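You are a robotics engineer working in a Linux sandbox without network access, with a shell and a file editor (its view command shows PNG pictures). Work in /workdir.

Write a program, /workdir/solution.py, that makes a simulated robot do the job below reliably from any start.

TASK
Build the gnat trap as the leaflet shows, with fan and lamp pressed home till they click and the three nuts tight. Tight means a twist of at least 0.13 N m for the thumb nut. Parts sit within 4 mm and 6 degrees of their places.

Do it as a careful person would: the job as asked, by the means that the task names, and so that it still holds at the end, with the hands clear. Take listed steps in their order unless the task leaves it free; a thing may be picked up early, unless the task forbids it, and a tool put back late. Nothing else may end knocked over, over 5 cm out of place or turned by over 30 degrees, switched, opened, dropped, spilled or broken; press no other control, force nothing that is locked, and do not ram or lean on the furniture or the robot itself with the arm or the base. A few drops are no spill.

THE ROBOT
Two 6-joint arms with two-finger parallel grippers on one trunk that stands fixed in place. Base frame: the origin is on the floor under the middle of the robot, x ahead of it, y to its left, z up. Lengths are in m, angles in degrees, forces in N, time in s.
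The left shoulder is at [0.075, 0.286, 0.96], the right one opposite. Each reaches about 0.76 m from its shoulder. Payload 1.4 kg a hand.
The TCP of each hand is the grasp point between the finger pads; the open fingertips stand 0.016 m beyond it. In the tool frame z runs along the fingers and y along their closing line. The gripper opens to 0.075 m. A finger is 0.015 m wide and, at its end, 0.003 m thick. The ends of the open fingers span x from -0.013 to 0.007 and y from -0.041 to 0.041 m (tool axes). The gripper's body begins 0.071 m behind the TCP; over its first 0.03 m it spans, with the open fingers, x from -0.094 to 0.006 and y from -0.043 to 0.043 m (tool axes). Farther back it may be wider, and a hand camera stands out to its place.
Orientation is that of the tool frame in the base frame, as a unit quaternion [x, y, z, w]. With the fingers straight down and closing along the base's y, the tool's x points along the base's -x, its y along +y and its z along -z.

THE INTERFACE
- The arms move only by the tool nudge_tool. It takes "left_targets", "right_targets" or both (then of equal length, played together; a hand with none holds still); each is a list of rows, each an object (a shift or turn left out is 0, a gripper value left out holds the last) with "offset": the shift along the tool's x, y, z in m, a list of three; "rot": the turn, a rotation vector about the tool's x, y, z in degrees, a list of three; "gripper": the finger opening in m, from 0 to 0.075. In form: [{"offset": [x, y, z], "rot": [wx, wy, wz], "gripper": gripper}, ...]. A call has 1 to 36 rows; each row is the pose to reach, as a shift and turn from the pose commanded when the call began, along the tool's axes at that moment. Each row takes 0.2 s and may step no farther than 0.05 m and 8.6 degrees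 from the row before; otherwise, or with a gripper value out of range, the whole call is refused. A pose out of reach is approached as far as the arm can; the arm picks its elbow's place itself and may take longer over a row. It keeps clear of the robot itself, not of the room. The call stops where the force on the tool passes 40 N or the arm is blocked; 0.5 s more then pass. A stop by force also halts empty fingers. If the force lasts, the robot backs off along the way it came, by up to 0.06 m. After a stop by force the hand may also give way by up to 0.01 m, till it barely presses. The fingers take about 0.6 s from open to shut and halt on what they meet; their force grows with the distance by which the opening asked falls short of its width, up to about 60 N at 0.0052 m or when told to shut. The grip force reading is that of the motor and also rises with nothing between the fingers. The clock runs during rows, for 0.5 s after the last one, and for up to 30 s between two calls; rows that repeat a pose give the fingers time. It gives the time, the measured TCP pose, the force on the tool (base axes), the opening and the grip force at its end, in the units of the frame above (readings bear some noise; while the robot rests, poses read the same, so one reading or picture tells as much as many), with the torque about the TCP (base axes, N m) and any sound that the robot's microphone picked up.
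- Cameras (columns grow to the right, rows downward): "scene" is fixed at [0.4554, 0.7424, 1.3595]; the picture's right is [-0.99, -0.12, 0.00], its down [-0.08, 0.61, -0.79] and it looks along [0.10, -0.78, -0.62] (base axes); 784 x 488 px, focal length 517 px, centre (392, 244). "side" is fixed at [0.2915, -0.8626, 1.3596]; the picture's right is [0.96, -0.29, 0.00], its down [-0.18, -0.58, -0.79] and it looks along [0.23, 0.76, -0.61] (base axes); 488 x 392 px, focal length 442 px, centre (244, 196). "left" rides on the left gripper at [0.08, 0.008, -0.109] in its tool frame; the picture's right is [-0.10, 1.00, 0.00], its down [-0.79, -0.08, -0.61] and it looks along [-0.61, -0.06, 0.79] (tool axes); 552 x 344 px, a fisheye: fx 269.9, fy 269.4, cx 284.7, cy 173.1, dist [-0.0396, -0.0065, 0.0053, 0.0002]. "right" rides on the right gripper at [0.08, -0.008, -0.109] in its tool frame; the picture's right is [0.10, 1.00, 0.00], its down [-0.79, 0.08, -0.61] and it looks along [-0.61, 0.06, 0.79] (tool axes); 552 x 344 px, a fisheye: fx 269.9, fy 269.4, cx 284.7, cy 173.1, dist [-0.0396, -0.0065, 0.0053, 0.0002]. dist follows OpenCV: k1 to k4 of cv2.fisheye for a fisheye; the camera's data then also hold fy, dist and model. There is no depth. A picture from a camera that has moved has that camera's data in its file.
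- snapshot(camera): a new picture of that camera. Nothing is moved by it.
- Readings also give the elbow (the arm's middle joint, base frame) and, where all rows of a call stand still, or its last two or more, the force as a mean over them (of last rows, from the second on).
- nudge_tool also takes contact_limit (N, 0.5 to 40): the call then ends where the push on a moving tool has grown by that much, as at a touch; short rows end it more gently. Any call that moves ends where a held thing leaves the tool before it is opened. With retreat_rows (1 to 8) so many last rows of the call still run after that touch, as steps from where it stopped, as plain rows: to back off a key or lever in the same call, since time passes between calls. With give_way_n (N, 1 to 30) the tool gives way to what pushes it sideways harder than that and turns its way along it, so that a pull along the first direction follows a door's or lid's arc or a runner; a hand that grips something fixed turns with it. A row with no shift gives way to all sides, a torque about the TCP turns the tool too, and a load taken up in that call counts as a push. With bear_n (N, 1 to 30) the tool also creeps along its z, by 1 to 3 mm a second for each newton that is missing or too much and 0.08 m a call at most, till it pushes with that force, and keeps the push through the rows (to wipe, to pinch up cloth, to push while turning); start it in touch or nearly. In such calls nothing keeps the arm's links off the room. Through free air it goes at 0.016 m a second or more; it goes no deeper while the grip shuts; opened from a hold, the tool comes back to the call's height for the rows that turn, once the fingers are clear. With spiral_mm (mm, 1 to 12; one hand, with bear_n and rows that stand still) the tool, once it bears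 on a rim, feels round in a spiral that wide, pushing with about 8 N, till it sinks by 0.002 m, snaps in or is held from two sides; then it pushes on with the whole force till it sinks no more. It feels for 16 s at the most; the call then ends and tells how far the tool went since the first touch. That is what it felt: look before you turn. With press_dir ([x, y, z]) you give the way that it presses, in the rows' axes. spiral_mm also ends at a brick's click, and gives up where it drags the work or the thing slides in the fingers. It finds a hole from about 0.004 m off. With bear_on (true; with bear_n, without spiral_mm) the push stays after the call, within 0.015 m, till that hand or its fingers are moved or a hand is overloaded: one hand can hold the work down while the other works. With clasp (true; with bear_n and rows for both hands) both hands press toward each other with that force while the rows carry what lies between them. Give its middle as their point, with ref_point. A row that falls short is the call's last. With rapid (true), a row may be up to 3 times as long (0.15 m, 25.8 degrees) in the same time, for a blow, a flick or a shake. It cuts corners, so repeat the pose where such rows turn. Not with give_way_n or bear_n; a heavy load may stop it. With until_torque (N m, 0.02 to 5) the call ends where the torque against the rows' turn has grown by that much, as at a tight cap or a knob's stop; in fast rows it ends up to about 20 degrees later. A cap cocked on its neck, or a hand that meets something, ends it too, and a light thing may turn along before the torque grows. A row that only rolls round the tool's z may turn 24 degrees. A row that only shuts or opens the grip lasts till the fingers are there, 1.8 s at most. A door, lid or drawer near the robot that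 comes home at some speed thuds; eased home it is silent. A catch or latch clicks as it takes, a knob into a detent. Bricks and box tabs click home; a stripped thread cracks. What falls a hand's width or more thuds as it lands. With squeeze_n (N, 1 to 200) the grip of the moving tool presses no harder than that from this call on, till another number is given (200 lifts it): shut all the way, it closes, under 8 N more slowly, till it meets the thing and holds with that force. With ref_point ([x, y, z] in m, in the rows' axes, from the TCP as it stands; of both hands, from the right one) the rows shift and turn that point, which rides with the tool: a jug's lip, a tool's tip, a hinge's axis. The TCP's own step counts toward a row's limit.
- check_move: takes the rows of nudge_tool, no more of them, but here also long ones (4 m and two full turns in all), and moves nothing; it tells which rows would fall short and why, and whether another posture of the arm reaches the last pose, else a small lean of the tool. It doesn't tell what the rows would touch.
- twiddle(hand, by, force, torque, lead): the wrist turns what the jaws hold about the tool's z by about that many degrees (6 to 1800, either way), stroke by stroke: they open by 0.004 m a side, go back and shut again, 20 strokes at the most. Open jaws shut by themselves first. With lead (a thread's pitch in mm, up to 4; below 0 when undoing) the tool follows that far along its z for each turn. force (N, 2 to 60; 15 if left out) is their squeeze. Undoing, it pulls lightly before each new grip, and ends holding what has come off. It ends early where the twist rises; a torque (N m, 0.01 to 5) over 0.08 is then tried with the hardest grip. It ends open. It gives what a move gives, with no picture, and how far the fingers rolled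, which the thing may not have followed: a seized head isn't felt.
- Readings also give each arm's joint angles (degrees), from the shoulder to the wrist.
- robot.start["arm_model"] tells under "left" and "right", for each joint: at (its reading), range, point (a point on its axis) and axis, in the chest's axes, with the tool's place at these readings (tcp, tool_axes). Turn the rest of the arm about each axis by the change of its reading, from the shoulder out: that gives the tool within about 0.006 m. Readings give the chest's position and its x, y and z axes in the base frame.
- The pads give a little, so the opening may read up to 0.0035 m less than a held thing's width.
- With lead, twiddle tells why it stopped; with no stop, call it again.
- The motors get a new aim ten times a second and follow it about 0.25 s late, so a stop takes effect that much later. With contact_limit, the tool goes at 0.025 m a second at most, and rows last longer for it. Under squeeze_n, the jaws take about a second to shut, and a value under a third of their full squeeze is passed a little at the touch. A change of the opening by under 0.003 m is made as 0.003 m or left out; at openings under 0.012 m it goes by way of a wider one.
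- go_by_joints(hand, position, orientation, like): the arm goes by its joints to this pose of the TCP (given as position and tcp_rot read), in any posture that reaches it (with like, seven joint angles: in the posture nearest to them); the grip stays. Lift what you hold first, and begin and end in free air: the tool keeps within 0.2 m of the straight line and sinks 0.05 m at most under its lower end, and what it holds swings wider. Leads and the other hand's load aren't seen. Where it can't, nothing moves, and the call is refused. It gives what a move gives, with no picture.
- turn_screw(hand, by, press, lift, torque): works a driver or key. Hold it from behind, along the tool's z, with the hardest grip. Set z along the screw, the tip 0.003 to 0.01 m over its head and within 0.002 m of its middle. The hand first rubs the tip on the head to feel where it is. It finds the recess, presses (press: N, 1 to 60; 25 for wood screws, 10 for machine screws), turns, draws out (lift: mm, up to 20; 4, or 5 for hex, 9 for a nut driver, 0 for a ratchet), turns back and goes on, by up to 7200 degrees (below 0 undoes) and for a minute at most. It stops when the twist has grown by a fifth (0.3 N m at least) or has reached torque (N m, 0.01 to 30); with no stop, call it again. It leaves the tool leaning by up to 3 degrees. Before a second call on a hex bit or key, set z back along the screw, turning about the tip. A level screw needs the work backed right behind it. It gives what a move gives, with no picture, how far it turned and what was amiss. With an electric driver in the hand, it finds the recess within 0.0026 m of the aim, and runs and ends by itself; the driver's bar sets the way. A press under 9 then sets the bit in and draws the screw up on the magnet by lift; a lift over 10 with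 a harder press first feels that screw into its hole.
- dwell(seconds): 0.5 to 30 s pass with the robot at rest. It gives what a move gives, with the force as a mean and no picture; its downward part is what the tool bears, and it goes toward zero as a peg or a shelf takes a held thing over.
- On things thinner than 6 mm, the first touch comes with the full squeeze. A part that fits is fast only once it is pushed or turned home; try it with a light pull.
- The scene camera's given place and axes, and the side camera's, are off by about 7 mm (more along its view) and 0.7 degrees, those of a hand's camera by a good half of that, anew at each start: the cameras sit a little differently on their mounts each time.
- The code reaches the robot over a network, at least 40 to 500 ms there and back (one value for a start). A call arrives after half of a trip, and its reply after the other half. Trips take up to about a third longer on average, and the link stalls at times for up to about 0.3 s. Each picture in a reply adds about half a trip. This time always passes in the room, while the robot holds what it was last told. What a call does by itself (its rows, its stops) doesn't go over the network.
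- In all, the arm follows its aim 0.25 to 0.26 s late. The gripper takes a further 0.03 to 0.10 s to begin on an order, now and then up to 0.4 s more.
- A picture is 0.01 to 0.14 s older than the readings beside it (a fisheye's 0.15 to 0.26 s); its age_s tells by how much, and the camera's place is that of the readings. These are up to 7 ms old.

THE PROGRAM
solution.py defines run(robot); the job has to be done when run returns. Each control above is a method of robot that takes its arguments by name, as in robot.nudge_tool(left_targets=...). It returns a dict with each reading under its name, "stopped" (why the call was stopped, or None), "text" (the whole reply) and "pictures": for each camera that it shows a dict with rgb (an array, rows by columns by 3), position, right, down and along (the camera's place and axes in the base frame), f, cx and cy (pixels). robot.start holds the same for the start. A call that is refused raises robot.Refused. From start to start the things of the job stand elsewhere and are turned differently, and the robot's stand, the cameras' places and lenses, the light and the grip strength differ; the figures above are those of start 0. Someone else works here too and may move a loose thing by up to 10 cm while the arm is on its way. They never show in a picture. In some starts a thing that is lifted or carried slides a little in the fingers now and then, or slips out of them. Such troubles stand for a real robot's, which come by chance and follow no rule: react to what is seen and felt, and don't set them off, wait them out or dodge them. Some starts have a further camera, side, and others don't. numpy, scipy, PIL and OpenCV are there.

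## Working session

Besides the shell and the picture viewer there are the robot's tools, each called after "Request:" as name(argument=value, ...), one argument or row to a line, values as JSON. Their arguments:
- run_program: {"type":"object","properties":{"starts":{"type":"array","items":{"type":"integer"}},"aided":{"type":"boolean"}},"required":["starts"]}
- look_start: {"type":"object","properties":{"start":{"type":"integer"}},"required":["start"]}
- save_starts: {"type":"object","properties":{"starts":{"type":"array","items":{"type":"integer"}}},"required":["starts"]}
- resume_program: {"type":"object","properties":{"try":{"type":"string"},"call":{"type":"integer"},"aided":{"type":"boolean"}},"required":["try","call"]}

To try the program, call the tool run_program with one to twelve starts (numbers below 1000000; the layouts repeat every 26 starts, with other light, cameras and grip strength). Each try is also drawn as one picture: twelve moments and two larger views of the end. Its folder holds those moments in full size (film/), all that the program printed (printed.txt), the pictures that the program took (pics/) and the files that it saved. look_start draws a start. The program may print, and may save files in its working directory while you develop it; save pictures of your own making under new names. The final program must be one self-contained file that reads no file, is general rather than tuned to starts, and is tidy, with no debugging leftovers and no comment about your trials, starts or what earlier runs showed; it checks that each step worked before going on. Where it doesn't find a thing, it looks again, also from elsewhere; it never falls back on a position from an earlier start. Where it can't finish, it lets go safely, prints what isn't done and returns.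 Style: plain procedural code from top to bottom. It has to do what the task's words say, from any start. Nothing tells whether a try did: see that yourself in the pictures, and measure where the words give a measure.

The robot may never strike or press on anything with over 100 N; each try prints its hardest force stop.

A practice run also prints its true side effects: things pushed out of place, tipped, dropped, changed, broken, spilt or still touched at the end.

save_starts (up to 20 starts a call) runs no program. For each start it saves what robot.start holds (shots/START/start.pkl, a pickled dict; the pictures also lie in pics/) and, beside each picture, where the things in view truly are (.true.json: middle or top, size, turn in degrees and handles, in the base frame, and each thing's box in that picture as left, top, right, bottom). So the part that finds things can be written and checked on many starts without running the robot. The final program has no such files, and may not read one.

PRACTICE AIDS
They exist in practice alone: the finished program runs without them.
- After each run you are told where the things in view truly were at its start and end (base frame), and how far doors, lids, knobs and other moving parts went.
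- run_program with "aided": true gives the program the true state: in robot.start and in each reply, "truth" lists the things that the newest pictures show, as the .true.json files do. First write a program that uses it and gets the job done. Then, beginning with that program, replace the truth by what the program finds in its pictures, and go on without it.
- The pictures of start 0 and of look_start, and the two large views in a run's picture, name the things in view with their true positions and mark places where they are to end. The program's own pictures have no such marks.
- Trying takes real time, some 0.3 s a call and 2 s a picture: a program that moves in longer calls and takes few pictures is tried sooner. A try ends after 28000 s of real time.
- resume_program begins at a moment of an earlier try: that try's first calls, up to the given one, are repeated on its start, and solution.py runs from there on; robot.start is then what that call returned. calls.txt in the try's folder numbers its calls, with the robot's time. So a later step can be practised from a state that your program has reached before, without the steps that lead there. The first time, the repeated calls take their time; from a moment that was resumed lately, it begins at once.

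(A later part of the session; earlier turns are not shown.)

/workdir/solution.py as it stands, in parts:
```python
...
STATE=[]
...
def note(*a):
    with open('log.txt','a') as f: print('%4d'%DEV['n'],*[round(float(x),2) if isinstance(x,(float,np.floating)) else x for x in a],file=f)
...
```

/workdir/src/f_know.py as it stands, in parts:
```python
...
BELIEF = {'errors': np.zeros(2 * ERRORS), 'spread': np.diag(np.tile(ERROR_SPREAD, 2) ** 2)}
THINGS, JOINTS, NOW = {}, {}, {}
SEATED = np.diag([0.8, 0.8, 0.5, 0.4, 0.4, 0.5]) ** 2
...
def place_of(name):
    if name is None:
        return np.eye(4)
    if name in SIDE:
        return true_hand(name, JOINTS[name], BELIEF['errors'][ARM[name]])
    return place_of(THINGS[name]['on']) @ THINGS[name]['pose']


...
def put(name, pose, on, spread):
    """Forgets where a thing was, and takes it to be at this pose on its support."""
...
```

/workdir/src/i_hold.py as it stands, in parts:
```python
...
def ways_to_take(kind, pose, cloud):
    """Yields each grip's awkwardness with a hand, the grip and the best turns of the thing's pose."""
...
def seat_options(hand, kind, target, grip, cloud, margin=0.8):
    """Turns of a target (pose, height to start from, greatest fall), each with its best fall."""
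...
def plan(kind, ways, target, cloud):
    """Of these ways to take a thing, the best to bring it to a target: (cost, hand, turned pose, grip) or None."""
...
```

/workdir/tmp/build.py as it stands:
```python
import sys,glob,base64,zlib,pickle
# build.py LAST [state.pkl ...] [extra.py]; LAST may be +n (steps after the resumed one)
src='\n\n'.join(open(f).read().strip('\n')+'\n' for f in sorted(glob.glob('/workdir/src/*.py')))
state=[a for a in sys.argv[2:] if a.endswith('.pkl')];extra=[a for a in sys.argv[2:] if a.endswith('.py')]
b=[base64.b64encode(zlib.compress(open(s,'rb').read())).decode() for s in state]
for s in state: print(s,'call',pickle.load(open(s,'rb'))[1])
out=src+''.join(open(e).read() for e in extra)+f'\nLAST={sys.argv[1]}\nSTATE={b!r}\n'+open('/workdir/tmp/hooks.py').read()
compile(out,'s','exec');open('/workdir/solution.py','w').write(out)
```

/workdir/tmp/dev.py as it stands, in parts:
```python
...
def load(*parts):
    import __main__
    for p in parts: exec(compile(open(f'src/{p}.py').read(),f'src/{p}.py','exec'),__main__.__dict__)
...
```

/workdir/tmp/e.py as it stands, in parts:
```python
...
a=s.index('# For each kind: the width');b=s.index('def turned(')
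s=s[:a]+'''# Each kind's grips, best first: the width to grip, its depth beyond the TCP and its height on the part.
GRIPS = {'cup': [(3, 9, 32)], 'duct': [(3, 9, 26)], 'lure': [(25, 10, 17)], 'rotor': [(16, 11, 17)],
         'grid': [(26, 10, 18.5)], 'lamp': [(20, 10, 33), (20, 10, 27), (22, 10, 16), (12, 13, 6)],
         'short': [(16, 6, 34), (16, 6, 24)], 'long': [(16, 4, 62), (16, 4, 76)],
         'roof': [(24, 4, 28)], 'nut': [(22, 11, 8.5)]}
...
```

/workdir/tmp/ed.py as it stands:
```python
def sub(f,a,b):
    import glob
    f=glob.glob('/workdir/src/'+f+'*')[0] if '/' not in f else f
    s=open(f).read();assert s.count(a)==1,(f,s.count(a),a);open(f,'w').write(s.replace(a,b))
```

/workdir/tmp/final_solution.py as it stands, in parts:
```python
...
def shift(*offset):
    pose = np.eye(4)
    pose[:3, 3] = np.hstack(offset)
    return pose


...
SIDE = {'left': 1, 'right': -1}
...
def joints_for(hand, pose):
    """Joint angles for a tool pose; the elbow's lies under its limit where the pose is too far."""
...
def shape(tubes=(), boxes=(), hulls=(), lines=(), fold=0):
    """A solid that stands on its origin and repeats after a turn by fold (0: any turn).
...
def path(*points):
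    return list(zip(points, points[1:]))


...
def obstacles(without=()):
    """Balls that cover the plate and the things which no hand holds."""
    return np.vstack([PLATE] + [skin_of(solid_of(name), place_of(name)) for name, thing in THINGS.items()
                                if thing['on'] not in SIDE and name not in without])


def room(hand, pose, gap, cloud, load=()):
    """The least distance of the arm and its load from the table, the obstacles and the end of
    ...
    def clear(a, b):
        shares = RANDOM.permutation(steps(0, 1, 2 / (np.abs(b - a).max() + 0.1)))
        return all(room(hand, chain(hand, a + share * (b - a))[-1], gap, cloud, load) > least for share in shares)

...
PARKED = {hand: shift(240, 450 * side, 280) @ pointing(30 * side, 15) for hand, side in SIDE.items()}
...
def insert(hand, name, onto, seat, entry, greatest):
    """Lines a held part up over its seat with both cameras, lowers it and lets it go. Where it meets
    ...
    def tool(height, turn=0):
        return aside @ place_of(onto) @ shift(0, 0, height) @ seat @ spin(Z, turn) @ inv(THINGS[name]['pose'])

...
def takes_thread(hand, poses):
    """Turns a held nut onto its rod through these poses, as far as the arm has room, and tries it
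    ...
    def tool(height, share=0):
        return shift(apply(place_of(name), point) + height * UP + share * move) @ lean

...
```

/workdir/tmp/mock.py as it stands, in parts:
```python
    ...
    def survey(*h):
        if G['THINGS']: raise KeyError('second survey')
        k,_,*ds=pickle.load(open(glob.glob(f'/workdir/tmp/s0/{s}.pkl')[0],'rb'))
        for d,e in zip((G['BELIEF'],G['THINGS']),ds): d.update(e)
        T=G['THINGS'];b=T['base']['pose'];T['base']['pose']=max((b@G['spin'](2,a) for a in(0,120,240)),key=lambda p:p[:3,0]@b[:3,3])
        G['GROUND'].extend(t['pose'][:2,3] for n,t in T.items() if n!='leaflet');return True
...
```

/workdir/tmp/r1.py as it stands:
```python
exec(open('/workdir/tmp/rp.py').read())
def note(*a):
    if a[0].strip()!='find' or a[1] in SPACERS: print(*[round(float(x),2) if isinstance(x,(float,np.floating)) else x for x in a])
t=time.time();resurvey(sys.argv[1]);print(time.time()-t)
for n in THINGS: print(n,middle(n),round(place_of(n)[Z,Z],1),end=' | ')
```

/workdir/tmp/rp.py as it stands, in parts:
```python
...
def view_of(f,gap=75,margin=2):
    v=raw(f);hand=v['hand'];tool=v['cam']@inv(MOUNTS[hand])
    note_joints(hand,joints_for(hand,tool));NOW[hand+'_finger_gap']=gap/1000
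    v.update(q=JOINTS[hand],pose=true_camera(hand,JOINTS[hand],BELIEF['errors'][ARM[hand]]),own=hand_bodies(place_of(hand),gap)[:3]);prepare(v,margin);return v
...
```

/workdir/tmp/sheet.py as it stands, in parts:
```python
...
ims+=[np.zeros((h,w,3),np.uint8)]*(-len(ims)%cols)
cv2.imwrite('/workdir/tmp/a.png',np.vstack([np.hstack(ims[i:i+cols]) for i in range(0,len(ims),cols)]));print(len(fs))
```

```bash
cd /workdir; (OMP_NUM_THREADS=1 python3 tmp/r1.py 047_start83 | grep -v "find long" | cut -c1-200 | head -30) & cat > tmp/r5.py <<'EOF'
exec(open('/workdir/tmp/rp.py').read())
for s in range(26):
    f=f'/workdir/tmp/s0/{s}.pkl'
    if not os.path.exists(f): continue
    k,_,*ds=pickle.load(open(f,'rb'));THINGS.clear()
    for d,e in zip((BELIEF,THINGS),ds): d.update(e)
    for h in SIDE: JOINTS[h]=joints_for(h,PARKED[h]);NOW[h+'_finger_gap']=.075
    put('cup',shift(0,0,24),'base',SEATED);cloud=obstacles(['lure']);t=(place_of('cup')@shift(0,0,4),10,3)
    p=plan('lure',ways_to_take('lure',place_of('lure'),cloud),t,cloud)
    if not p: print(s,None,end=' | ');continue
    c,h,st,g=p;o=seat_options(h,'lure',t,g,cloud)[0]
    print(s,h[0],round(math.degrees(math.acos(-g[Z,Z]))),'c%.1f'%c,'fall',round(o[2]),'room %.1f'%room(h,o[1]@g,36,cloud),end=' | ',flush=True)
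EOF
OMP_NUM_THREADS=1 python3 tmp/r5.py > tmp/r5.log; wait; cat tmp/r5.log
```

```text
  find short 1.02 [344.8 -79.1  -0.6] 1.0
  find short 0.95 [ 433.  -331.4   -0.6] 1.0
  find short 0.84 [ 580.9 -379.1   -0.7] 1.0
  find short 0.79 [ 464.1 -182.3   10. ] 1.0
  find short 0.69 [ 468.5 -132.4    9.8] 1.0
  find short 0.63 [ 459.9 -232.2    0.3] 1.0
  find short 0.73 [ 459.8 -232.1   10.1] 1.0
survey missing []
48.03650951385498
leaflet [834.4  97.1 128.2] 0.9 | base [561.3  38.9  86.5] 1.0 | roof [ 601.7 -157.    16.3] 1.0 | duct [664.9 233.8  16.4] 1.0 | rack [ 434.2 -179.8    4.1] 1.0 | block [389.5  62.4   8.8] 1.0 | grid
0 r 35 c1.0 fall 0 room 4.6 | 1 l 30 c0.7 fall 0 room 5.3 | 2 r 30 c0.5 fall 0 room 5.3 | 3 r 30 c0.5 fall 0 room 5.3 | 4 r 30 c0.7 fall 0 room 5.3 | 5 l 30 c0.6 fall 0 room 5.3 | 6 r 30 c0.7 fall 0 room 5.3 | 7 r 30 c0.7 fall 0 room 5.3 | 8 r 30 c0.6 fall 0 room 5.3 | 9 r 30 c0.7 fall 0 room 5.3 | 10 l 40 c1.5 fall 0 room 2.6 | 11 r 30 c0.6 fall 0 room 5.3 | 12 l 30 c0.8 fall 0 room 5.3 | 13 r 30 c0.6 fall 0 room 5.3 | 14 l 45 c2.7 fall 0 room 0.8 | 15 r 30 c0.6 fall 0 room 5.3 | 16 l 40 c1.4 fall 0 room 2.6 | 17 l 30 c0.7 fall 0 room 5.3 | 18 l 30 c0.6 fall 0 room 5.3 | 19 r 30 c0.7 fall 0 room 5.3 | 20 r 30 c0.6 fall 0 room 5.3 | 21 l 30 c0.7 fall 0 room 5.3 | 22 r 30 c0.7 fall 0 room 5.3 | 23 l 40 c1.4 fall 0 room 2.6 | 
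```

```bash
cd /workdir; cat > tmp/e1.py <<'EOF'
import sys; sys.path.insert(0,'/workdir/tmp')
from ed import sub
sub('i_', "'lure': [(25, 10, 19.5)]", "'lure': [(25, 10, 20)]")
sub('i_', "(11 if kind == 'lure' else 5)", "(9 if kind == 'lure' else 5)")
sub('j_', '''            if all(map(sinks, heights)) and (kind != 'nut' or takes_thread(eyes, name, [tool(0, turn) for turn in turns])):
''', '''            poses = [tool(0, turn) for turn in turns]
            if all(map(sinks, heights)) and (kind != 'nut' or takes_thread(eyes, name, poses)):
''')
EOF
python3 tmp/e1.py; python3 tmp/build.py 99; (OMP_NUM_THREADS=1 python3 tmp/mock.py 14 2>&1 | tail -4 | cut -c1-400) & (OMP_NUM_THREADS=1 python3 tmp/mock.py 24 2>&1 | tail -4| cut -c1-400); wait; grep -c lifted tmp/mock14.txt; python3 tmp/final.py; diff old1/solution_047.py tmp/final_solution.py | grep -c '^[<>]'
```

```text
IndexError: list index out of range

   0 == end real 0 cpu 0

14 calls 603 t 1488 cpu 152 cup R 60 1.7|lure L 45 2.1|short 13 R 60 1.2|short 17 R 58 1.7|short 12 R 60 1.2|duct R 58 1.8|rotor L 56 1.4|grid L 54 1.8|lamp R 90 1.9|long 16 R 54 0.8|long 15 L 54 0.9|long 18 R 35 0.5|roof R 45 1.2|nut 11 R 52 1.3|turn nut 11 R 55 55.0 -15.0|nut 10 L 50 1.4|turn nut 10 L 55 10.0 -60.0|nut 9 R 30 0.9|turn nut 9 R 50 75.0 -25.0
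3
1989 lines; longest 122
unused global GRASS
64
```

```bash
cd /workdir; for s in 68 73; do awk 'NF>4' runs/047_start$s/calls.txt | head -5; done; cat runs/047_start68/printed.txt | head; python3 - <<'EOF'
import glob,os,json
for run in ('047_start68','047_start73'):
    fs=sorted((int(os.path.basename(f).split('_')[0]),f) for f in glob.glob(f'runs/{run}/pics/*.json'))
    fs=[x for x in fs if x[0]>0]
    L=[l.split() for l in open(f'runs/{run}/calls.txt')]
    print(run,set(len(l) for l in L),set(l[3] for l in L))
EOF
```

```text
Nut 1 is tight: it took a twist of 0.47 N m.
Nut 2 is tight: it took a twist of 0.59 N m.
Nut 3 is tight: it took a twist of 0.31 N m.
The gnat trap is built.
047_start68 {4} {'nudge_tool', 'snapshot'}
047_start73 {4} {'nudge_tool', 'snapshot'}
```

View /workdir/runs/047_start73/film.png

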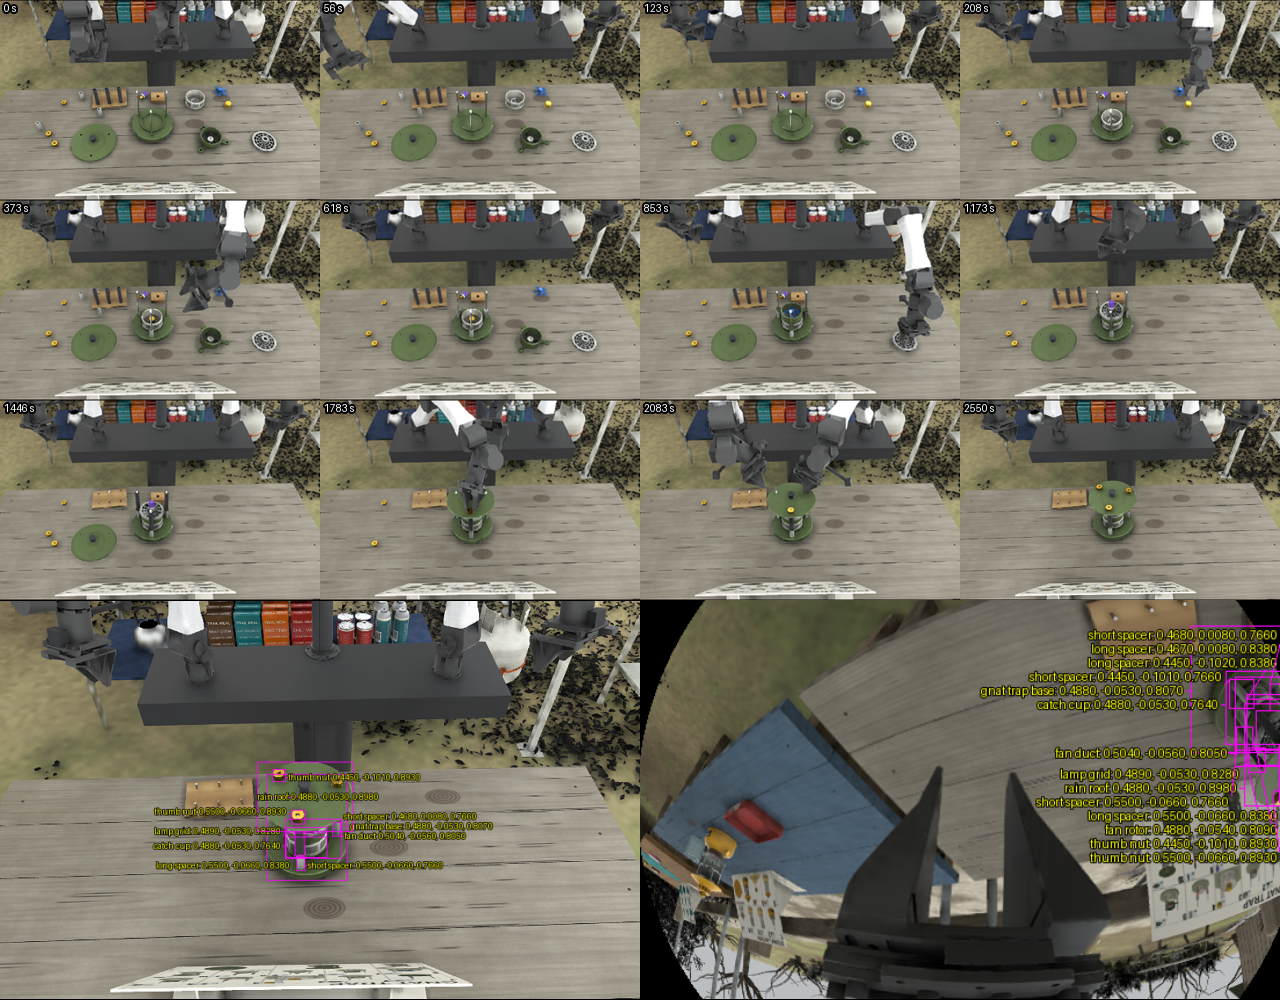

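```bash
cd /workdir; python3 tmp/final.py; cp tmp/final_solution.py solution.py; cp -r src old1/src_048; cp solution.py old1/solution_048.py; grep -c "STATE\|MAXCALL\|note(" solution.py
```

```text
1989 lines; longest 122
unused global GRASS
0
```

Request:
run_program(
  starts=[70,75,76,77,78,79,80,81,82,87,90,91],
  aided=false,
)

```text
start 70: the program ran to its end; ended at 1467 s after 584 calls; force stops 0; side effects: none; picture: runs/048_start70/film.png
truly, at the start (base frame, m): gnat trap base middle [0.578, 0.096, 0.807], turned -92.0 degrees; catch cup middle [0.525, 0.327, 0.74], turned -103.0 degrees; scent lure middle [0.429, 0.468, 0.732], turned -64.0 degrees; fan duct middle [0.684, 0.302, 0.737], turned 33.0 degrees; lamp grid middle [0.617, 0.498, 0.732], turned 119.0 degrees; rain roof middle [0.703, -0.195, 0.736], turned 5.0 degrees; short spacer middle [0.397, 0.22, 0.742], turned -96.0 degrees; long spacer middle [0.467, -0.04, 0.774], turned -88.0 degrees; short spacer middle [0.671, -0.03, 0.742], turned -75.0 degrees; long spacer middle [0.469, -0.09, 0.774], turned -88.0 degrees; short spacer middle [0.53, -0.082, 0.742], turned 70.0 degrees; long spacer middle [0.47, -0.14, 0.774], turned -88.0 degrees; fan rotor middle [0.495, 0.447, 0.73], turned -5.0 degrees; violet lamp middle [0.766, 0.127, 0.731], turned -129.0 degrees; thumb nut middle [0.514, -0.293, 0.726], turned 23.0 degrees; thumb nut middle [0.426, -0.302, 0.726], turned -164.0 degrees
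truly, at the end (base frame, m): gnat trap base middle [0.57, 0.104, 0.807], turned -99.0 degrees; catch cup middle [0.57, 0.103, 0.764], turned -158.0 degrees; fan duct middle [0.565, 0.119, 0.805], turned 21.0 degrees; lamp grid middle [0.572, 0.103, 0.828], turned 87.0 degrees; rain roof middle [0.703, -0.195, 0.736], turned 5.0 degrees; short spacer middle [0.633, 0.094, 0.766], turned -96.0 degrees; long spacer middle [0.467, -0.04, 0.774], turned -88.0 degrees; short spacer middle [0.547, 0.164, 0.766], turned -78.0 degrees; long spacer middle [0.469, -0.09, 0.774], turned -88.0 degrees; short spacer middle [0.53, 0.054, 0.766], turned 18.0 degrees; long spacer middle [0.47, -0.14, 0.774], turned -88.0 degrees; fan rotor middle [0.572, 0.104, 0.809], turned -24.0 degrees; violet lamp middle [0.8, 0.142, 0.731], turned 73.0 degrees; thumb nut middle [0.514, -0.293, 0.726], turned 23.0 degrees; thumb nut middle [0.426, -0.302, 0.726], turned -164.0 degrees; thumb nut middle [0.504, -0.244, 0.726], turned -81.0 degrees
Trouble with the lamp: the fingers missed the lamp.
Trouble with the lamp: no hand can reach the lamp.
Trouble with the lamp: the fingers missed the lamp.
Trouble with the lamp: no hand can reach the lamp.
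Trouble with the lamp: no hand can reach the lamp.
Trouble with the lamp: no hand can reach the lamp.
Not done: the lamp, the lamp's click, a long spacer, a long spacer, a long spacer, the roof, a nut, a nut, a nut

start 75: the program ran to its end; ended at 2365 s after 1000 calls; force stops 0; side effects: none; picture: runs/048_start75/film.png
truly, at the start (base frame, m): gnat trap base middle [0.567, -0.052, 0.807], turned -90.0 degrees; catch cup middle [0.382, 0.079, 0.74], turned -80.0 degrees; scent lure middle [0.577, 0.259, 0.732], turned -38.0 degrees; fan duct middle [0.66, 0.138, 0.737], turned -115.0 degrees; lamp grid middle [0.597, 0.367, 0.732], turned 107.0 degrees; rain roof middle [0.639, -0.257, 0.736], turned -6.0 degrees; short spacer middle [0.445, -0.149, 0.742], turned -79.0 degrees; long spacer middle [0.441, -0.211, 0.774], turned -90.0 degrees; short spacer middle [0.684, -0.431, 0.742], turned 89.0 degrees; long spacer middle [0.441, -0.261, 0.774], turned -90.0 degrees; short spacer middle [0.371, -0.099, 0.742], turned -151.0 degrees; long spacer middle [0.441, -0.311, 0.774], turned -90.0 degrees; fan rotor middle [0.518, 0.144, 0.73], turned -177.0 degrees; violet lamp middle [0.321, -0.016, 0.731], turned 152.0 degrees; thumb nut middle [0.617, -0.458, 0.726], turned -38.0 degrees; thumb nut middle [0.372, -0.483, 0.726], turned 75.0 degrees
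truly, at the end (base frame, m): gnat trap base middle [0.551, -0.054, 0.807], turned -90.0 degrees; catch cup middle [0.551, -0.053, 0.764], turned -112.0 degrees; fan duct middle [0.567, -0.053, 0.805], turned -90.0 degrees; lamp grid middle [0.55, -0.051, 0.828], turned 90.0 degrees; rain roof middle [0.55, -0.054, 0.898], turned 30.0 degrees; short spacer middle [0.519, -0.109, 0.766], turned -68.0 degrees; long spacer middle [0.518, -0.109, 0.838], turned -84.0 degrees; short spacer middle [0.519, 0.002, 0.766], turned 134.0 degrees; long spacer middle [0.519, 0.002, 0.838], turned -59.0 degrees; short spacer middle [0.615, -0.053, 0.766], turned 176.0 degrees; long spacer middle [0.614, -0.054, 0.838], turned -59.0 degrees; fan rotor middle [0.55, -0.052, 0.809], turned 144.0 degrees; violet lamp middle [0.55, -0.051, 0.849], turned 171.0 degrees; thumb nut middle [0.519, -0.109, 0.893], turned -37.0 degrees; thumb nut middle [0.615, -0.054, 0.893], turned 119.0 degrees; thumb nut middle [0.519, 0.002, 0.893], turned 122.0 degrees
Trouble with the cup: the fingers missed the cup.
Nut 1 is tight: it took a twist of 0.55 N m.
Nut 2 is tight: it took a twist of 0.58 N m.
Nut 3 is tight: it took a twist of 0.55 N m.
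The gnat trap is built.

start 76: the program ran to its end; ended at 2150 s after 953 calls; force stops 0; side effects: none; picture: runs/048_start76/film.png
truly, at the start (base frame, m): gnat trap base middle [0.502, -0.101, 0.807], turned -89.0 degrees; catch cup middle [0.44, 0.085, 0.74], turned 24.0 degrees; scent lure middle [0.324, 0.072, 0.732], turned -106.0 degrees; fan duct middle [0.585, 0.092, 0.737], turned 96.0 degrees; lamp grid middle [0.503, 0.349, 0.732], turned 164.0 degrees; rain roof middle [0.533, -0.339, 0.736], turned -91.0 degrees; short spacer middle [0.31, -0.187, 0.742], turned 168.0 degrees; long spacer middle [0.36, -0.278, 0.774], turned -87.0 degrees; short spacer middle [0.401, -0.22, 0.742], turned -99.0 degrees; long spacer middle [0.362, -0.328, 0.774], turned -87.0 degrees; short spacer middle [0.475, -0.491, 0.742], turned 167.0 degrees; long spacer middle [0.365, -0.378, 0.774], turned -87.0 degrees; fan rotor middle [0.383, 0.289, 0.73], turned -134.0 degrees; violet lamp middle [0.326, 0.004, 0.731], turned 151.0 degrees; thumb nut middle [0.36, -0.485, 0.726], turned -102.0 degrees; thumb nut middle [0.332, -0.145, 0.726], turned 31.0 degrees
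truly, at the end (base frame, m): gnat trap base middle [0.496, -0.099, 0.807], turned -94.0 degrees; catch cup middle [0.495, -0.1, 0.764], turned 8.0 degrees; scent lure middle [0.495, -0.099, 0.76], turned -159.0 degrees; fan duct middle [0.489, -0.085, 0.805], turned 25.0 degrees; lamp grid middle [0.497, -0.099, 0.828], turned 116.0 degrees; rain roof middle [0.495, -0.099, 0.898], turned -94.0 degrees; short spacer middle [0.467, -0.042, 0.766], turned -161.0 degrees; long spacer middle [0.559, -0.104, 0.838], turned -76.0 degrees; short spacer middle [0.459, -0.152, 0.766], turned 158.0 degrees; long spacer middle [0.468, -0.041, 0.838], turned -50.0 degrees; short spacer middle [0.559, -0.105, 0.766], turned -173.0 degrees; long spacer middle [0.459, -0.152, 0.838], turned -55.0 degrees; fan rotor middle [0.495, -0.1, 0.809], turned 173.0 degrees; violet lamp middle [0.497, -0.099, 0.849], turned -80.0 degrees; thumb nut middle [0.468, -0.042, 0.893], turned -73.0 degrees; thumb nut middle [0.56, -0.104, 0.893], turned -61.0 degrees
Trouble with the lure: the lure is not where it was.
Nut 1 is tight: it took a twist of 0.26 N m.
Nut 2 is tight: it took a twist of 0.50 N m.
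Nut 3 is tight: it took a twist of 0.48 N m.
The gnat trap is built.

start 77: the program ran to its end; ended at 2480 s after 1079 calls; force stops 0; side effects: none; picture: runs/048_start77/film.png
truly, at the start (base frame, m): gnat trap base middle [0.557, -0.021, 0.807], turned 96.0 degrees; catch cup middle [0.526, 0.381, 0.74], turned 31.0 degrees; scent lure middle [0.371, 0.159, 0.732], turned 137.0 degrees; fan duct middle [0.505, 0.149, 0.737], turned -4.0 degrees; lamp grid middle [0.765, 0.213, 0.732], turned -44.0 degrees; rain roof middle [0.582, -0.312, 0.736], turned -6.0 degrees; short spacer middle [0.364, -0.39, 0.742], turned 177.0 degrees; long spacer middle [0.445, -0.21, 0.774], turned -90.0 degrees; short spacer middle [0.357, 0.037, 0.742], turned 44.0 degrees; long spacer middle [0.445, -0.26, 0.774], turned -90.0 degrees; short spacer middle [0.677, -0.441, 0.742], turned 92.0 degrees; long spacer middle [0.445, -0.31, 0.774], turned -90.0 degrees; fan rotor middle [0.449, 0.274, 0.73], turned -97.0 degrees; violet lamp middle [0.336, 0.107, 0.731], turned 120.0 degrees; thumb nut middle [0.408, -0.371, 0.726], turned -171.0 degrees; thumb nut middle [0.44, -0.456, 0.726], turned -116.0 degrees
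truly, at the end (base frame, m): gnat trap base middle [0.534, -0.034, 0.807], turned 80.0 degrees; catch cup middle [0.535, -0.035, 0.764], turned -5.0 degrees; fan duct middle [0.544, -0.022, 0.805], turned -40.0 degrees; lamp grid middle [0.535, -0.035, 0.828], turned -113.0 degrees; rain roof middle [0.534, -0.034, 0.898], turned -40.0 degrees; short spacer middle [0.47, -0.023, 0.766], turned -165.0 degrees; long spacer middle [0.575, 0.015, 0.838], turned -75.0 degrees; short spacer middle [0.556, -0.094, 0.766], turned 50.0 degrees; long spacer middle [0.471, -0.023, 0.838], turned -86.0 degrees; short spacer middle [0.575, 0.016, 0.766], turned 112.0 degrees; long spacer middle [0.556, -0.094, 0.838], turned -84.0 degrees; fan rotor middle [0.533, -0.035, 0.809], turned -140.0 degrees; violet lamp middle [0.535, -0.035, 0.849], turned 126.0 degrees; thumb nut middle [0.575, 0.015, 0.893], turned 125.0 degrees; thumb nut middle [0.471, -0.023, 0.893], turned -112.0 degrees; thumb nut middle [0.556, -0.094, 0.893], turned -2.0 degrees
Trouble with the grid: the fingers missed the grid.
Nut 1 is tight: it took a twist of 0.29 N m.
Nut 2 is tight: it took a twist of 0.32 N m.
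Nut 3 is tight: it took a twist of 0.68 N m.
The gnat trap is built.

start 78: the program ran to its end; ended at 2637 s after 1167 calls; force stops 0; side effects: none; picture: runs/048_start78/film.png
truly, at the start (base frame, m): gnat trap base middle [0.59, -0.06, 0.807], turned -90.0 degrees; catch cup middle [0.46, 0.103, 0.74], turned 2.0 degrees; scent lure middle [0.392, 0.234, 0.732], turned -13.0 degrees; fan duct middle [0.708, 0.113, 0.737], turned 91.0 degrees; lamp grid middle [0.548, 0.333, 0.732], turned -15.0 degrees; rain roof middle [0.649, -0.264, 0.736], turned -104.0 degrees; short spacer middle [0.495, -0.413, 0.742], turned 0.0 degrees; long spacer middle [0.475, -0.193, 0.774], turned -85.0 degrees; short spacer middle [0.579, -0.531, 0.742], turned -17.0 degrees; long spacer middle [0.48, -0.243, 0.774], turned -85.0 degrees; short spacer middle [0.483, -0.49, 0.742], turned 88.0 degrees; long spacer middle [0.484, -0.293, 0.774], turned -85.0 degrees; fan rotor middle [0.546, 0.203, 0.73], turned 84.0 degrees; violet lamp middle [0.388, -0.017, 0.731], turned -166.0 degrees; thumb nut middle [0.426, -0.111, 0.726], turned -22.0 degrees; thumb nut middle [0.66, -0.452, 0.726], turned 13.0 degrees
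truly, at the end (base frame, m): gnat trap base middle [0.58, -0.067, 0.807], turned -99.0 degrees; catch cup middle [0.58, -0.066, 0.764], turned -43.0 degrees; scent lure middle [0.58, -0.066, 0.76], turned -78.0 degrees; fan duct middle [0.574, -0.052, 0.805], turned 21.0 degrees; lamp grid middle [0.579, -0.066, 0.828], turned -70.0 degrees; rain roof middle [0.58, -0.066, 0.898], turned -99.0 degrees; short spacer middle [0.54, -0.116, 0.766], turned 36.0 degrees; long spacer middle [0.54, -0.117, 0.838], turned -93.0 degrees; short spacer middle [0.643, -0.076, 0.766], turned 14.0 degrees; long spacer middle [0.557, -0.007, 0.838], turned -70.0 degrees; short spacer middle [0.557, -0.007, 0.766], turned 134.0 degrees; long spacer middle [0.644, -0.077, 0.838], turned -76.0 degrees; fan rotor middle [0.579, -0.066, 0.809], turned 85.0 degrees; violet lamp middle [0.579, -0.066, 0.849], turned 165.0 degrees; thumb nut middle [0.557, -0.007, 0.893], turned -172.0 degrees; thumb nut middle [0.54, -0.117, 0.893], turned -87.0 degrees
Trouble with the duct: the fingers missed the duct.
Trouble with a nut: a part slipped out of the fingers.
Nut 1 is tight: it took a twist of 0.32 N m.
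Nut 2 is tight: it took a twist of 0.30 N m.
Nut 3 is tight: it took a twist of 0.32 N m.
The gnat trap is built.

start 79: the program ran to its end; ended at 2361 s after 1062 calls; force stops 0; side effects: none; picture: runs/048_start79/film.png
truly, at the start (base frame, m): gnat trap base middle [0.553, 0.017, 0.807], turned -90.0 degrees; catch cup middle [0.408, 0.269, 0.74], turned -155.0 degrees; scent lure middle [0.505, 0.377, 0.732], turned 17.0 degrees; fan duct middle [0.621, 0.258, 0.737], turned -142.0 degrees; lamp grid middle [0.747, 0.445, 0.732], turned -26.0 degrees; rain roof middle [0.691, -0.205, 0.736], turned 93.0 degrees; short spacer middle [0.387, -0.065, 0.742], turned -175.0 degrees; long spacer middle [0.48, -0.132, 0.774], turned -85.0 degrees; short spacer middle [0.544, 0.14, 0.742], turned -22.0 degrees; long spacer middle [0.484, -0.182, 0.774], turned -85.0 degrees; short spacer middle [0.628, -0.365, 0.742], turned 94.0 degrees; long spacer middle [0.489, -0.232, 0.774], turned -85.0 degrees; fan rotor middle [0.411, 0.408, 0.73], turned -60.0 degrees; violet lamp middle [0.377, 0.002, 0.731], turned 83.0 degrees; thumb nut middle [0.575, -0.327, 0.726], turned 92.0 degrees; thumb nut middle [0.423, -0.353, 0.726], turned 118.0 degrees
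truly, at the end (base frame, m): gnat trap base middle [0.547, 0.012, 0.807], turned -96.0 degrees; catch cup middle [0.548, 0.013, 0.764], turned 150.0 degrees; fan duct middle [0.538, 0.0, 0.805], turned 144.0 degrees; lamp grid middle [0.547, 0.013, 0.828], turned -47.0 degrees; rain roof middle [0.547, 0.012, 0.898], turned 144.0 degrees; short spacer middle [0.611, 0.005, 0.766], turned -138.0 degrees; long spacer middle [0.611, 0.005, 0.838], turned -55.0 degrees; short spacer middle [0.509, -0.039, 0.766], turned -39.0 degrees; long spacer middle [0.509, -0.039, 0.838], turned -77.0 degrees; short spacer middle [0.521, 0.071, 0.766], turned 140.0 degrees; long spacer middle [0.521, 0.071, 0.838], turned -58.0 degrees; fan rotor middle [0.547, 0.012, 0.809], turned -123.0 degrees; violet lamp middle [0.547, 0.013, 0.849], turned -163.0 degrees; thumb nut middle [0.509, -0.039, 0.893], turned 29.0 degrees; thumb nut middle [0.611, 0.005, 0.893], turned -35.0 degrees; thumb nut middle [0.521, 0.071, 0.893], turned 118.0 degrees
Nut 1 is tight: it took a twist of 0.27 N m.
Nut 2 is tight: it took a twist of 0.74 N m.
Nut 3 is tight: it took a twist of 0.33 N m.
The gnat trap is built.

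start 80: the program ran to its end; ended at 2236 s after 1018 calls; force stops 0; side effects: none; picture: runs/048_start80/film.png
truly, at the start (base frame, m): gnat trap base middle [0.572, -0.115, 0.807], turned 179.0 degrees; catch cup middle [0.353, 0.052, 0.74], turned 108.0 degrees; scent lure middle [0.401, 0.177, 0.732], turned 25.0 degrees; fan duct middle [0.535, 0.064, 0.737], turned 89.0 degrees; lamp grid middle [0.671, 0.251, 0.732], turned -30.0 degrees; rain roof middle [0.591, -0.341, 0.736], turned 109.0 degrees; short spacer middle [0.309, -0.233, 0.742], turned -143.0 degrees; long spacer middle [0.382, -0.302, 0.774], turned -90.0 degrees; short spacer middle [0.346, -0.239, 0.742], turned -90.0 degrees; long spacer middle [0.382, -0.352, 0.774], turned -90.0 degrees; short spacer middle [0.3, -0.499, 0.742], turned -139.0 degrees; long spacer middle [0.382, -0.402, 0.774], turned -90.0 degrees; fan rotor middle [0.508, 0.255, 0.73], turned 146.0 degrees; violet lamp middle [0.289, -0.144, 0.731], turned -98.0 degrees; thumb nut middle [0.447, -0.453, 0.726], turned 172.0 degrees; thumb nut middle [0.387, -0.46, 0.726], turned -86.0 degrees
truly, at the end (base frame, m): gnat trap base middle [0.561, -0.115, 0.807], turned 178.0 degrees; catch cup middle [0.56, -0.114, 0.764], turned 96.0 degrees; scent lure middle [0.559, -0.114, 0.76], turned -5.0 degrees; fan duct middle [0.547, -0.106, 0.805], turned 58.0 degrees; lamp grid middle [0.559, -0.114, 0.828], turned -71.0 degrees; rain roof middle [0.561, -0.114, 0.898], turned 178.0 degrees; short spacer middle [0.616, -0.085, 0.766], turned -106.0 degrees; long spacer middle [0.618, -0.085, 0.838], turned -70.0 degrees; short spacer middle [0.506, -0.08, 0.766], turned -67.0 degrees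; long spacer middle [0.506, -0.081, 0.838], turned -54.0 degrees; short spacer middle [0.558, -0.179, 0.766], turned -58.0 degrees; long spacer middle [0.559, -0.179, 0.838], turned -55.0 degrees; fan rotor middle [0.56, -0.114, 0.809], turned 121.0 degrees; violet lamp middle [0.559, -0.114, 0.849], turned 92.0 degrees; thumb nut middle [0.506, -0.081, 0.893], turned 106.0 degrees; thumb nut middle [0.558, -0.179, 0.893], turned -97.0 degrees
Nut 1 is tight: it took a twist of 0.44 N m.
Nut 2 is tight: it took a twist of 0.43 N m.
Nut 3 is tight: it took a twist of 0.48 N m.
The gnat trap is built.

start 81: the program ran to its end; ended at 2393 s after 1060 calls; force stops 1, the hardest at 40 N; side effects: none; picture: runs/048_start81/film.png
truly, at the start (base frame, m): gnat trap base middle [0.58, -0.214, 0.807], turned -95.0 degrees; catch cup middle [0.411, 0.151, 0.74], turned 50.0 degrees; scent lure middle [0.466, -0.054, 0.732], turned 179.0 degrees; fan duct middle [0.584, 0.08, 0.737], turned -106.0 degrees; lamp grid middle [0.679, 0.254, 0.732], turned -89.0 degrees; rain roof middle [0.569, -0.578, 0.736], turned 146.0 degrees; short spacer middle [0.557, -0.417, 0.742], turned 100.0 degrees; long spacer middle [0.429, -0.244, 0.774], turned -84.0 degrees; short spacer middle [0.524, -0.06, 0.742], turned 129.0 degrees; long spacer middle [0.434, -0.293, 0.774], turned -84.0 degrees; short spacer middle [0.384, -0.179, 0.742], turned -41.0 degrees; long spacer middle [0.439, -0.343, 0.774], turned -84.0 degrees; fan rotor middle [0.364, 0.284, 0.73], turned -56.0 degrees; violet lamp middle [0.311, 0.054, 0.731], turned -174.0 degrees; thumb nut middle [0.356, -0.462, 0.726], turned 49.0 degrees; thumb nut middle [0.291, -0.43, 0.726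], turned -76.0 degrees
truly, at the end (base frame, m): gnat trap base middle [0.569, -0.212, 0.807], turned -97.0 degrees; catch cup middle [0.568, -0.211, 0.764], turned -64.0 degrees; scent lure middle [0.568, -0.21, 0.76], turned 141.0 degrees; fan duct middle [0.584, -0.213, 0.805], turned -97.0 degrees; lamp grid middle [0.568, -0.21, 0.828], turned -173.0 degrees; rain roof middle [0.569, -0.211, 0.898], turned 143.0 degrees; short spacer middle [0.631, -0.22, 0.766], turned 101.0 degrees; long spacer middle [0.544, -0.152, 0.838], turned -68.0 degrees; short spacer middle [0.544, -0.152, 0.766], turned 116.0 degrees; long spacer middle [0.632, -0.22, 0.838], turned -85.0 degrees; short spacer middle [0.529, -0.262, 0.766], turned -171.0 degrees; long spacer middle [0.53, -0.262, 0.838], turned -69.0 degrees; fan rotor middle [0.568, -0.212, 0.809], turned -117.0 degrees; violet lamp middle [0.568, -0.21, 0.849], turned 162.0 degrees; thumb nut middle [0.632, -0.22, 0.893], turned -2.0 degrees; thumb nut middle [0.53, -0.262, 0.893], turned -55.0 degrees
Trouble with the lamp: a part slipped out of the fingers.
Nut 1 is tight: it took a twist of 0.29 N m.
Nut 2 is tight: it took a twist of 0.59 N m.
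Nut 3 is tight: it took a twist of 0.49 N m.
The gnat trap is built.

start 82: the program ran to its end; ended at 2179 s after 989 calls; force stops 0; side effects: none; picture: runs/048_start82/film.png
truly, at the start (base frame, m): gnat trap base middle [0.54, -0.01, 0.807], turned -90.0 degrees; catch cup middle [0.36, 0.161, 0.74], turned -80.0 degrees; scent lure middle [0.423, -0.091, 0.732], turned 71.0 degrees; fan duct middle [0.667, 0.179, 0.737], turned 36.0 degrees; lamp grid middle [0.558, 0.412, 0.732], turned 160.0 degrees; rain roof middle [0.648, -0.283, 0.736], turned -177.0 degrees; short spacer middle [0.566, -0.152, 0.742], turned -52.0 degrees; long spacer middle [0.474, -0.155, 0.774], turned -84.0 degrees; short spacer middle [0.393, -0.35, 0.742], turned -144.0 degrees; long spacer middle [0.48, -0.205, 0.774], turned -84.0 degrees; short spacer middle [0.448, -0.439, 0.742], turned 122.0 degrees; long spacer middle [0.485, -0.254, 0.774], turned -84.0 degrees; fan rotor middle [0.386, 0.326, 0.73], turned -44.0 degrees; violet lamp middle [0.331, 0.013, 0.731], turned -160.0 degrees; thumb nut middle [0.578, -0.469, 0.726], turned 163.0 degrees; thumb nut middle [0.474, -0.358, 0.726], turned -27.0 degrees
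truly, at the end (base frame, m): gnat trap base middle [0.527, -0.015, 0.807], turned -99.0 degrees; catch cup middle [0.527, -0.013, 0.764], turned -104.0 degrees; scent lure middle [0.527, -0.013, 0.76], turned 39.0 degrees; fan duct middle [0.522, 0.001, 0.805], turned 21.0 degrees; lamp grid middle [0.527, -0.013, 0.828], turned 120.0 degrees; rain roof middle [0.527, -0.014, 0.898], turned -99.0 degrees; short spacer middle [0.487, -0.064, 0.766], turned 170.0 degrees; long spacer middle [0.486, -0.063, 0.838], turned -83.0 degrees; short spacer middle [0.504, 0.045, 0.766], turned -119.0 degrees; long spacer middle [0.504, 0.046, 0.838], turned -64.0 degrees; short spacer middle [0.59, -0.024, 0.766], turned 134.0 degrees; long spacer middle [0.59, -0.025, 0.838], turned -70.0 degrees; fan rotor middle [0.529, -0.015, 0.809], turned -57.0 degrees; violet lamp middle [0.527, -0.013, 0.849], turned 179.0 degrees; thumb nut middle [0.504, 0.045, 0.893], turned -179.0 degrees; thumb nut middle [0.59, -0.025, 0.893], turned -43.0 degrees
Nut 1 is tight: it took a twist of 0.60 N m.
Nut 2 is tight: it took a twist of 0.53 N m.
Nut 3 is tight: it took a twist of 0.41 N m.
The gnat trap is built.

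start 87: the program ran to its end; ended at 2280 s after 963 calls; force stops 0; side effects: none; picture: runs/048_start87/film.png
truly, at the start (base frame, m): gnat trap base middle [0.531, -0.089, 0.807], turned -97.0 degrees; catch cup middle [0.393, 0.406, 0.74], turned 21.0 degrees; scent lure middle [0.364, 0.158, 0.732], turned -176.0 degrees; fan duct middle [0.538, 0.135, 0.737], turned -60.0 degrees; lamp grid middle [0.569, 0.346, 0.732], turned 26.0 degrees; rain roof middle [0.591, -0.309, 0.736], turned 80.0 degrees; short spacer middle [0.368, -0.306, 0.752], turned -72.0 degrees; long spacer middle [0.426, -0.254, 0.774], turned -98.0 degrees; short spacer middle [0.385, -0.423, 0.742], turned -1.0 degrees; long spacer middle [0.419, -0.304, 0.774], turned -98.0 degrees; short spacer middle [0.373, -0.226, 0.752], turned -99.0 degrees; long spacer middle [0.412, -0.353, 0.774], turned -98.0 degrees; fan rotor middle [0.451, 0.3, 0.73], turned -93.0 degrees; violet lamp middle [0.391, -0.158, 0.731], turned 160.0 degrees; thumb nut middle [0.322, -0.159, 0.726], turned 49.0 degrees; thumb nut middle [0.312, -0.428, 0.726], turned 18.0 degrees
truly, at the end (base frame, m): gnat trap base middle [0.528, -0.088, 0.807], turned -97.0 degrees; catch cup middle [0.529, -0.088, 0.764], turned -50.0 degrees; scent lure middle [0.529, -0.088, 0.76], turned 124.0 degrees; fan duct middle [0.545, -0.09, 0.805], turned -97.0 degrees; lamp grid middle [0.53, -0.087, 0.828], turned 7.0 degrees; rain roof middle [0.528, -0.087, 0.898], turned 143.0 degrees; short spacer middle [0.503, -0.029, 0.766], turned -48.0 degrees; long spacer middle [0.49, -0.139, 0.838], turned -77.0 degrees; short spacer middle [0.49, -0.139, 0.766], turned 38.0 degrees; long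 spacer middle [0.592, -0.096, 0.838], turned -71.0 degrees; short spacer middle [0.592, -0.095, 0.766], turned -58.0 degrees; long spacer middle [0.503, -0.029, 0.838], turned -50.0 degrees; fan rotor middle [0.529, -0.089, 0.809], turned -86.0 degrees; violet lamp middle [0.53, -0.087, 0.849], turned -74.0 degrees; thumb nut middle [0.503, -0.029, 0.893], turned 41.0 degrees; thumb nut middle [0.49, -0.14, 0.893], turned -35.0 degrees
Nut 1 is tight: it took a twist of 0.35 N m.
Nut 2 is tight: it took a twist of 0.43 N m.
Nut 3 is tight: it took a twist of 0.66 N m.
The gnat trap is built.

start 90: the program ran to its end; ended at 2408 s after 955 calls; force stops 0; side effects: none; picture: runs/048_start90/film.png
truly, at the start (base frame, m): gnat trap base middle [0.49, -0.06, 0.807], turned -90.0 degrees; catch cup middle [0.412, 0.105, 0.74], turned -154.0 degrees; scent lure middle [0.38, 0.272, 0.732], turned -117.0 degrees; fan duct middle [0.553, 0.16, 0.737], turned 96.0 degrees; lamp grid middle [0.55, 0.295, 0.732], turned -90.0 degrees; rain roof middle [0.587, -0.303, 0.736], turned -176.0 degrees; short spacer middle [0.646, -0.081, 0.742], turned 80.0 degrees; long spacer middle [0.392, -0.195, 0.774], turned -89.0 degrees; short spacer middle [0.276, -0.174, 0.742], turned 44.0 degrees; long spacer middle [0.393, -0.245, 0.774], turned -89.0 degrees; short spacer middle [0.352, -0.201, 0.752], turned -40.0 degrees; long spacer middle [0.394, -0.295, 0.774], turned -89.0 degrees; fan rotor middle [0.478, 0.417, 0.73], turned 57.0 degrees; violet lamp middle [0.354, -0.123, 0.731], turned 146.0 degrees; thumb nut middle [0.511, -0.519, 0.726], turned 28.0 degrees; thumb nut middle [0.447, -0.195, 0.726], turned -67.0 degrees
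truly, at the end (base frame, m): gnat trap base middle [0.484, -0.06, 0.807], turned -94.0 degrees; catch cup middle [0.484, -0.061, 0.764], turned -172.0 degrees; scent lure middle [0.484, -0.061, 0.76], turned -118.0 degrees; fan duct middle [0.476, -0.045, 0.805], turned 26.0 degrees; lamp grid middle [0.483, -0.059, 0.828], turned -147.0 degrees; rain roof middle [0.484, -0.06, 0.898], turned -94.0 degrees; short spacer middle [0.447, -0.113, 0.766], turned 26.0 degrees; long spacer middle [0.448, -0.113, 0.838], turned -93.0 degrees; short spacer middle [0.547, -0.065, 0.766], turned 26.0 degrees; long spacer middle [0.456, -0.003, 0.838], turned -63.0 degrees; short spacer middle [0.456, -0.002, 0.766], turned -31.0 degrees; long spacer middle [0.548, -0.065, 0.838], turned -45.0 degrees; fan rotor middle [0.485, -0.06, 0.809], turned -15.0 degrees; violet lamp middle [0.483, -0.059, 0.849], turned -64.0 degrees; thumb nut middle [0.547, -0.065, 0.893], turned 49.0 degrees; thumb nut middle [0.456, -0.003, 0.893], turned -62.0 degrees
Nut 1 is tight: it took a twist of 0.52 N m.
Nut 2 is tight: it took a twist of 0.51 N m.
Nut 3 is tight: it took a twist of 0.56 N m.
The gnat trap is built.

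start 91: the program ran to its end; ended at 2598 s after 1183 calls; force stops 0; side effects: none; picture: runs/048_start91/film.png
truly, at the start (base frame, m): gnat trap base middle [0.496, -0.105, 0.807], turned -87.0 degrees; catch cup middle [0.349, 0.147, 0.74], turned 101.0 degrees; scent lure middle [0.394, 0.03, 0.732], turned -178.0 degrees; fan duct middle [0.524, 0.082, 0.737], turned 24.0 degrees; lamp grid middle [0.59, 0.255, 0.732], turned -21.0 degrees; rain roof middle [0.635, -0.443, 0.736], turned -6.0 degrees; short spacer middle [0.629, -0.171, 0.742], turned 16.0 degrees; long spacer middle [0.432, -0.264, 0.774], turned -92.0 degrees; short spacer middle [0.351, -0.423, 0.742], turned -10.0 degrees; long spacer middle [0.431, -0.314, 0.774], turned -92.0 degrees; short spacer middle [0.273, -0.11, 0.742], turned 158.0 degrees; long spacer middle [0.429, -0.364, 0.774], turned -92.0 degrees; fan rotor middle [0.374, 0.276, 0.73], turned -9.0 degrees; violet lamp middle [0.523, -0.304, 0.731], turned -169.0 degrees; thumb nut middle [0.313, -0.222, 0.726], turned -92.0 degrees; thumb nut middle [0.368, -0.489, 0.726], turned -87.0 degrees
truly, at the end (base frame, m): gnat trap base middle [0.489, -0.104, 0.807], turned -91.0 degrees; catch cup middle [0.488, -0.103, 0.764], turned 86.0 degrees; fan duct middle [0.481, -0.089, 0.805], turned 29.0 degrees; lamp grid middle [0.488, -0.102, 0.828], turned -69.0 degrees; rain roof middle [0.49, -0.104, 0.898], turned 29.0 degrees; short spacer middle [0.553, -0.105, 0.766], turned -3.0 degrees; long spacer middle [0.458, -0.048, 0.838], turned -61.0 degrees; short spacer middle [0.456, -0.159, 0.766], turned -48.0 degrees; long spacer middle [0.553, -0.105, 0.838], turned -77.0 degrees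; short spacer middle [0.457, -0.048, 0.766], turned 176.0 degrees; long spacer middle [0.456, -0.159, 0.838], turned -78.0 degrees; fan rotor middle [0.49, -0.103, 0.809], turned -9.0 degrees; violet lamp middle [0.488, -0.102, 0.849], turned 176.0 degrees; thumb nut middle [0.456, -0.159, 0.893], turned 57.0 degrees; thumb nut middle [0.458, -0.048, 0.893], turned -148.0 degrees; thumb nut middle [0.553, -0.104, 0.893], turned 170.0 degrees
Trouble with the duct: a part slipped out of the fingers.
Nut 1 is tight: it took a twist of 0.33 N m.
Nut 2 is tight: it took a twist of 0.38 N m.
Nut 3 is tight: it took a twist of 0.44 N m.
The gnat trap is built.
```

```bash
cd /workdir; ls runs/048_start75/film; cat > tmp/r6.py <<'EOF'
import cv2,numpy as np,glob
ims=[]
for s in (75,76,77,78,79,80,81,82,87,90,91,70):
    f=sorted(glob.glob(f'/workdir/runs/048_start{s}/film/*'))[-1]
    im=cv2.imread(f);print(s,f.split('/')[-1],im.shape)
    im=cv2.resize(im,(530,int(530*im.shape[0]/im.shape[1])),interpolation=cv2.INTER_AREA);cv2.putText(im,str(s),(3,20),0,.7,(0,255,255),2);ims.append(im)
cv2.imwrite('/workdir/tmp/a.png',np.vstack([np.hstack(ims[i:i+3]) for i in range(0,12,3)]))
EOF
python3 tmp/r6.py
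```

```text
00_0s.png
01_45s.png
02_133s.png
03_191s.png
04_345s.png
05_492s.png
06_824s.png
07_1138s.png
08_1405s.png
09_1645s.png
10_2026s.png
11_2365s.png
75 11_2365s.png (400, 640, 3)
76 11_2150s.png (400, 640, 3)
77 11_2480s.png (400, 640, 3)
78 11_2637s.png (400, 640, 3)
79 11_2361s.png (400, 640, 3)
80 11_2236s.png (400, 640, 3)
81 11_2393s.png (400, 640, 3)
82 11_2179s.png (400, 640, 3)
87 11_2280s.png (400, 640, 3)
90 11_2408s.png (400, 640, 3)
91 11_2598s.png (400, 640, 3)
70 11_1467s.png (400, 640, 3)
```

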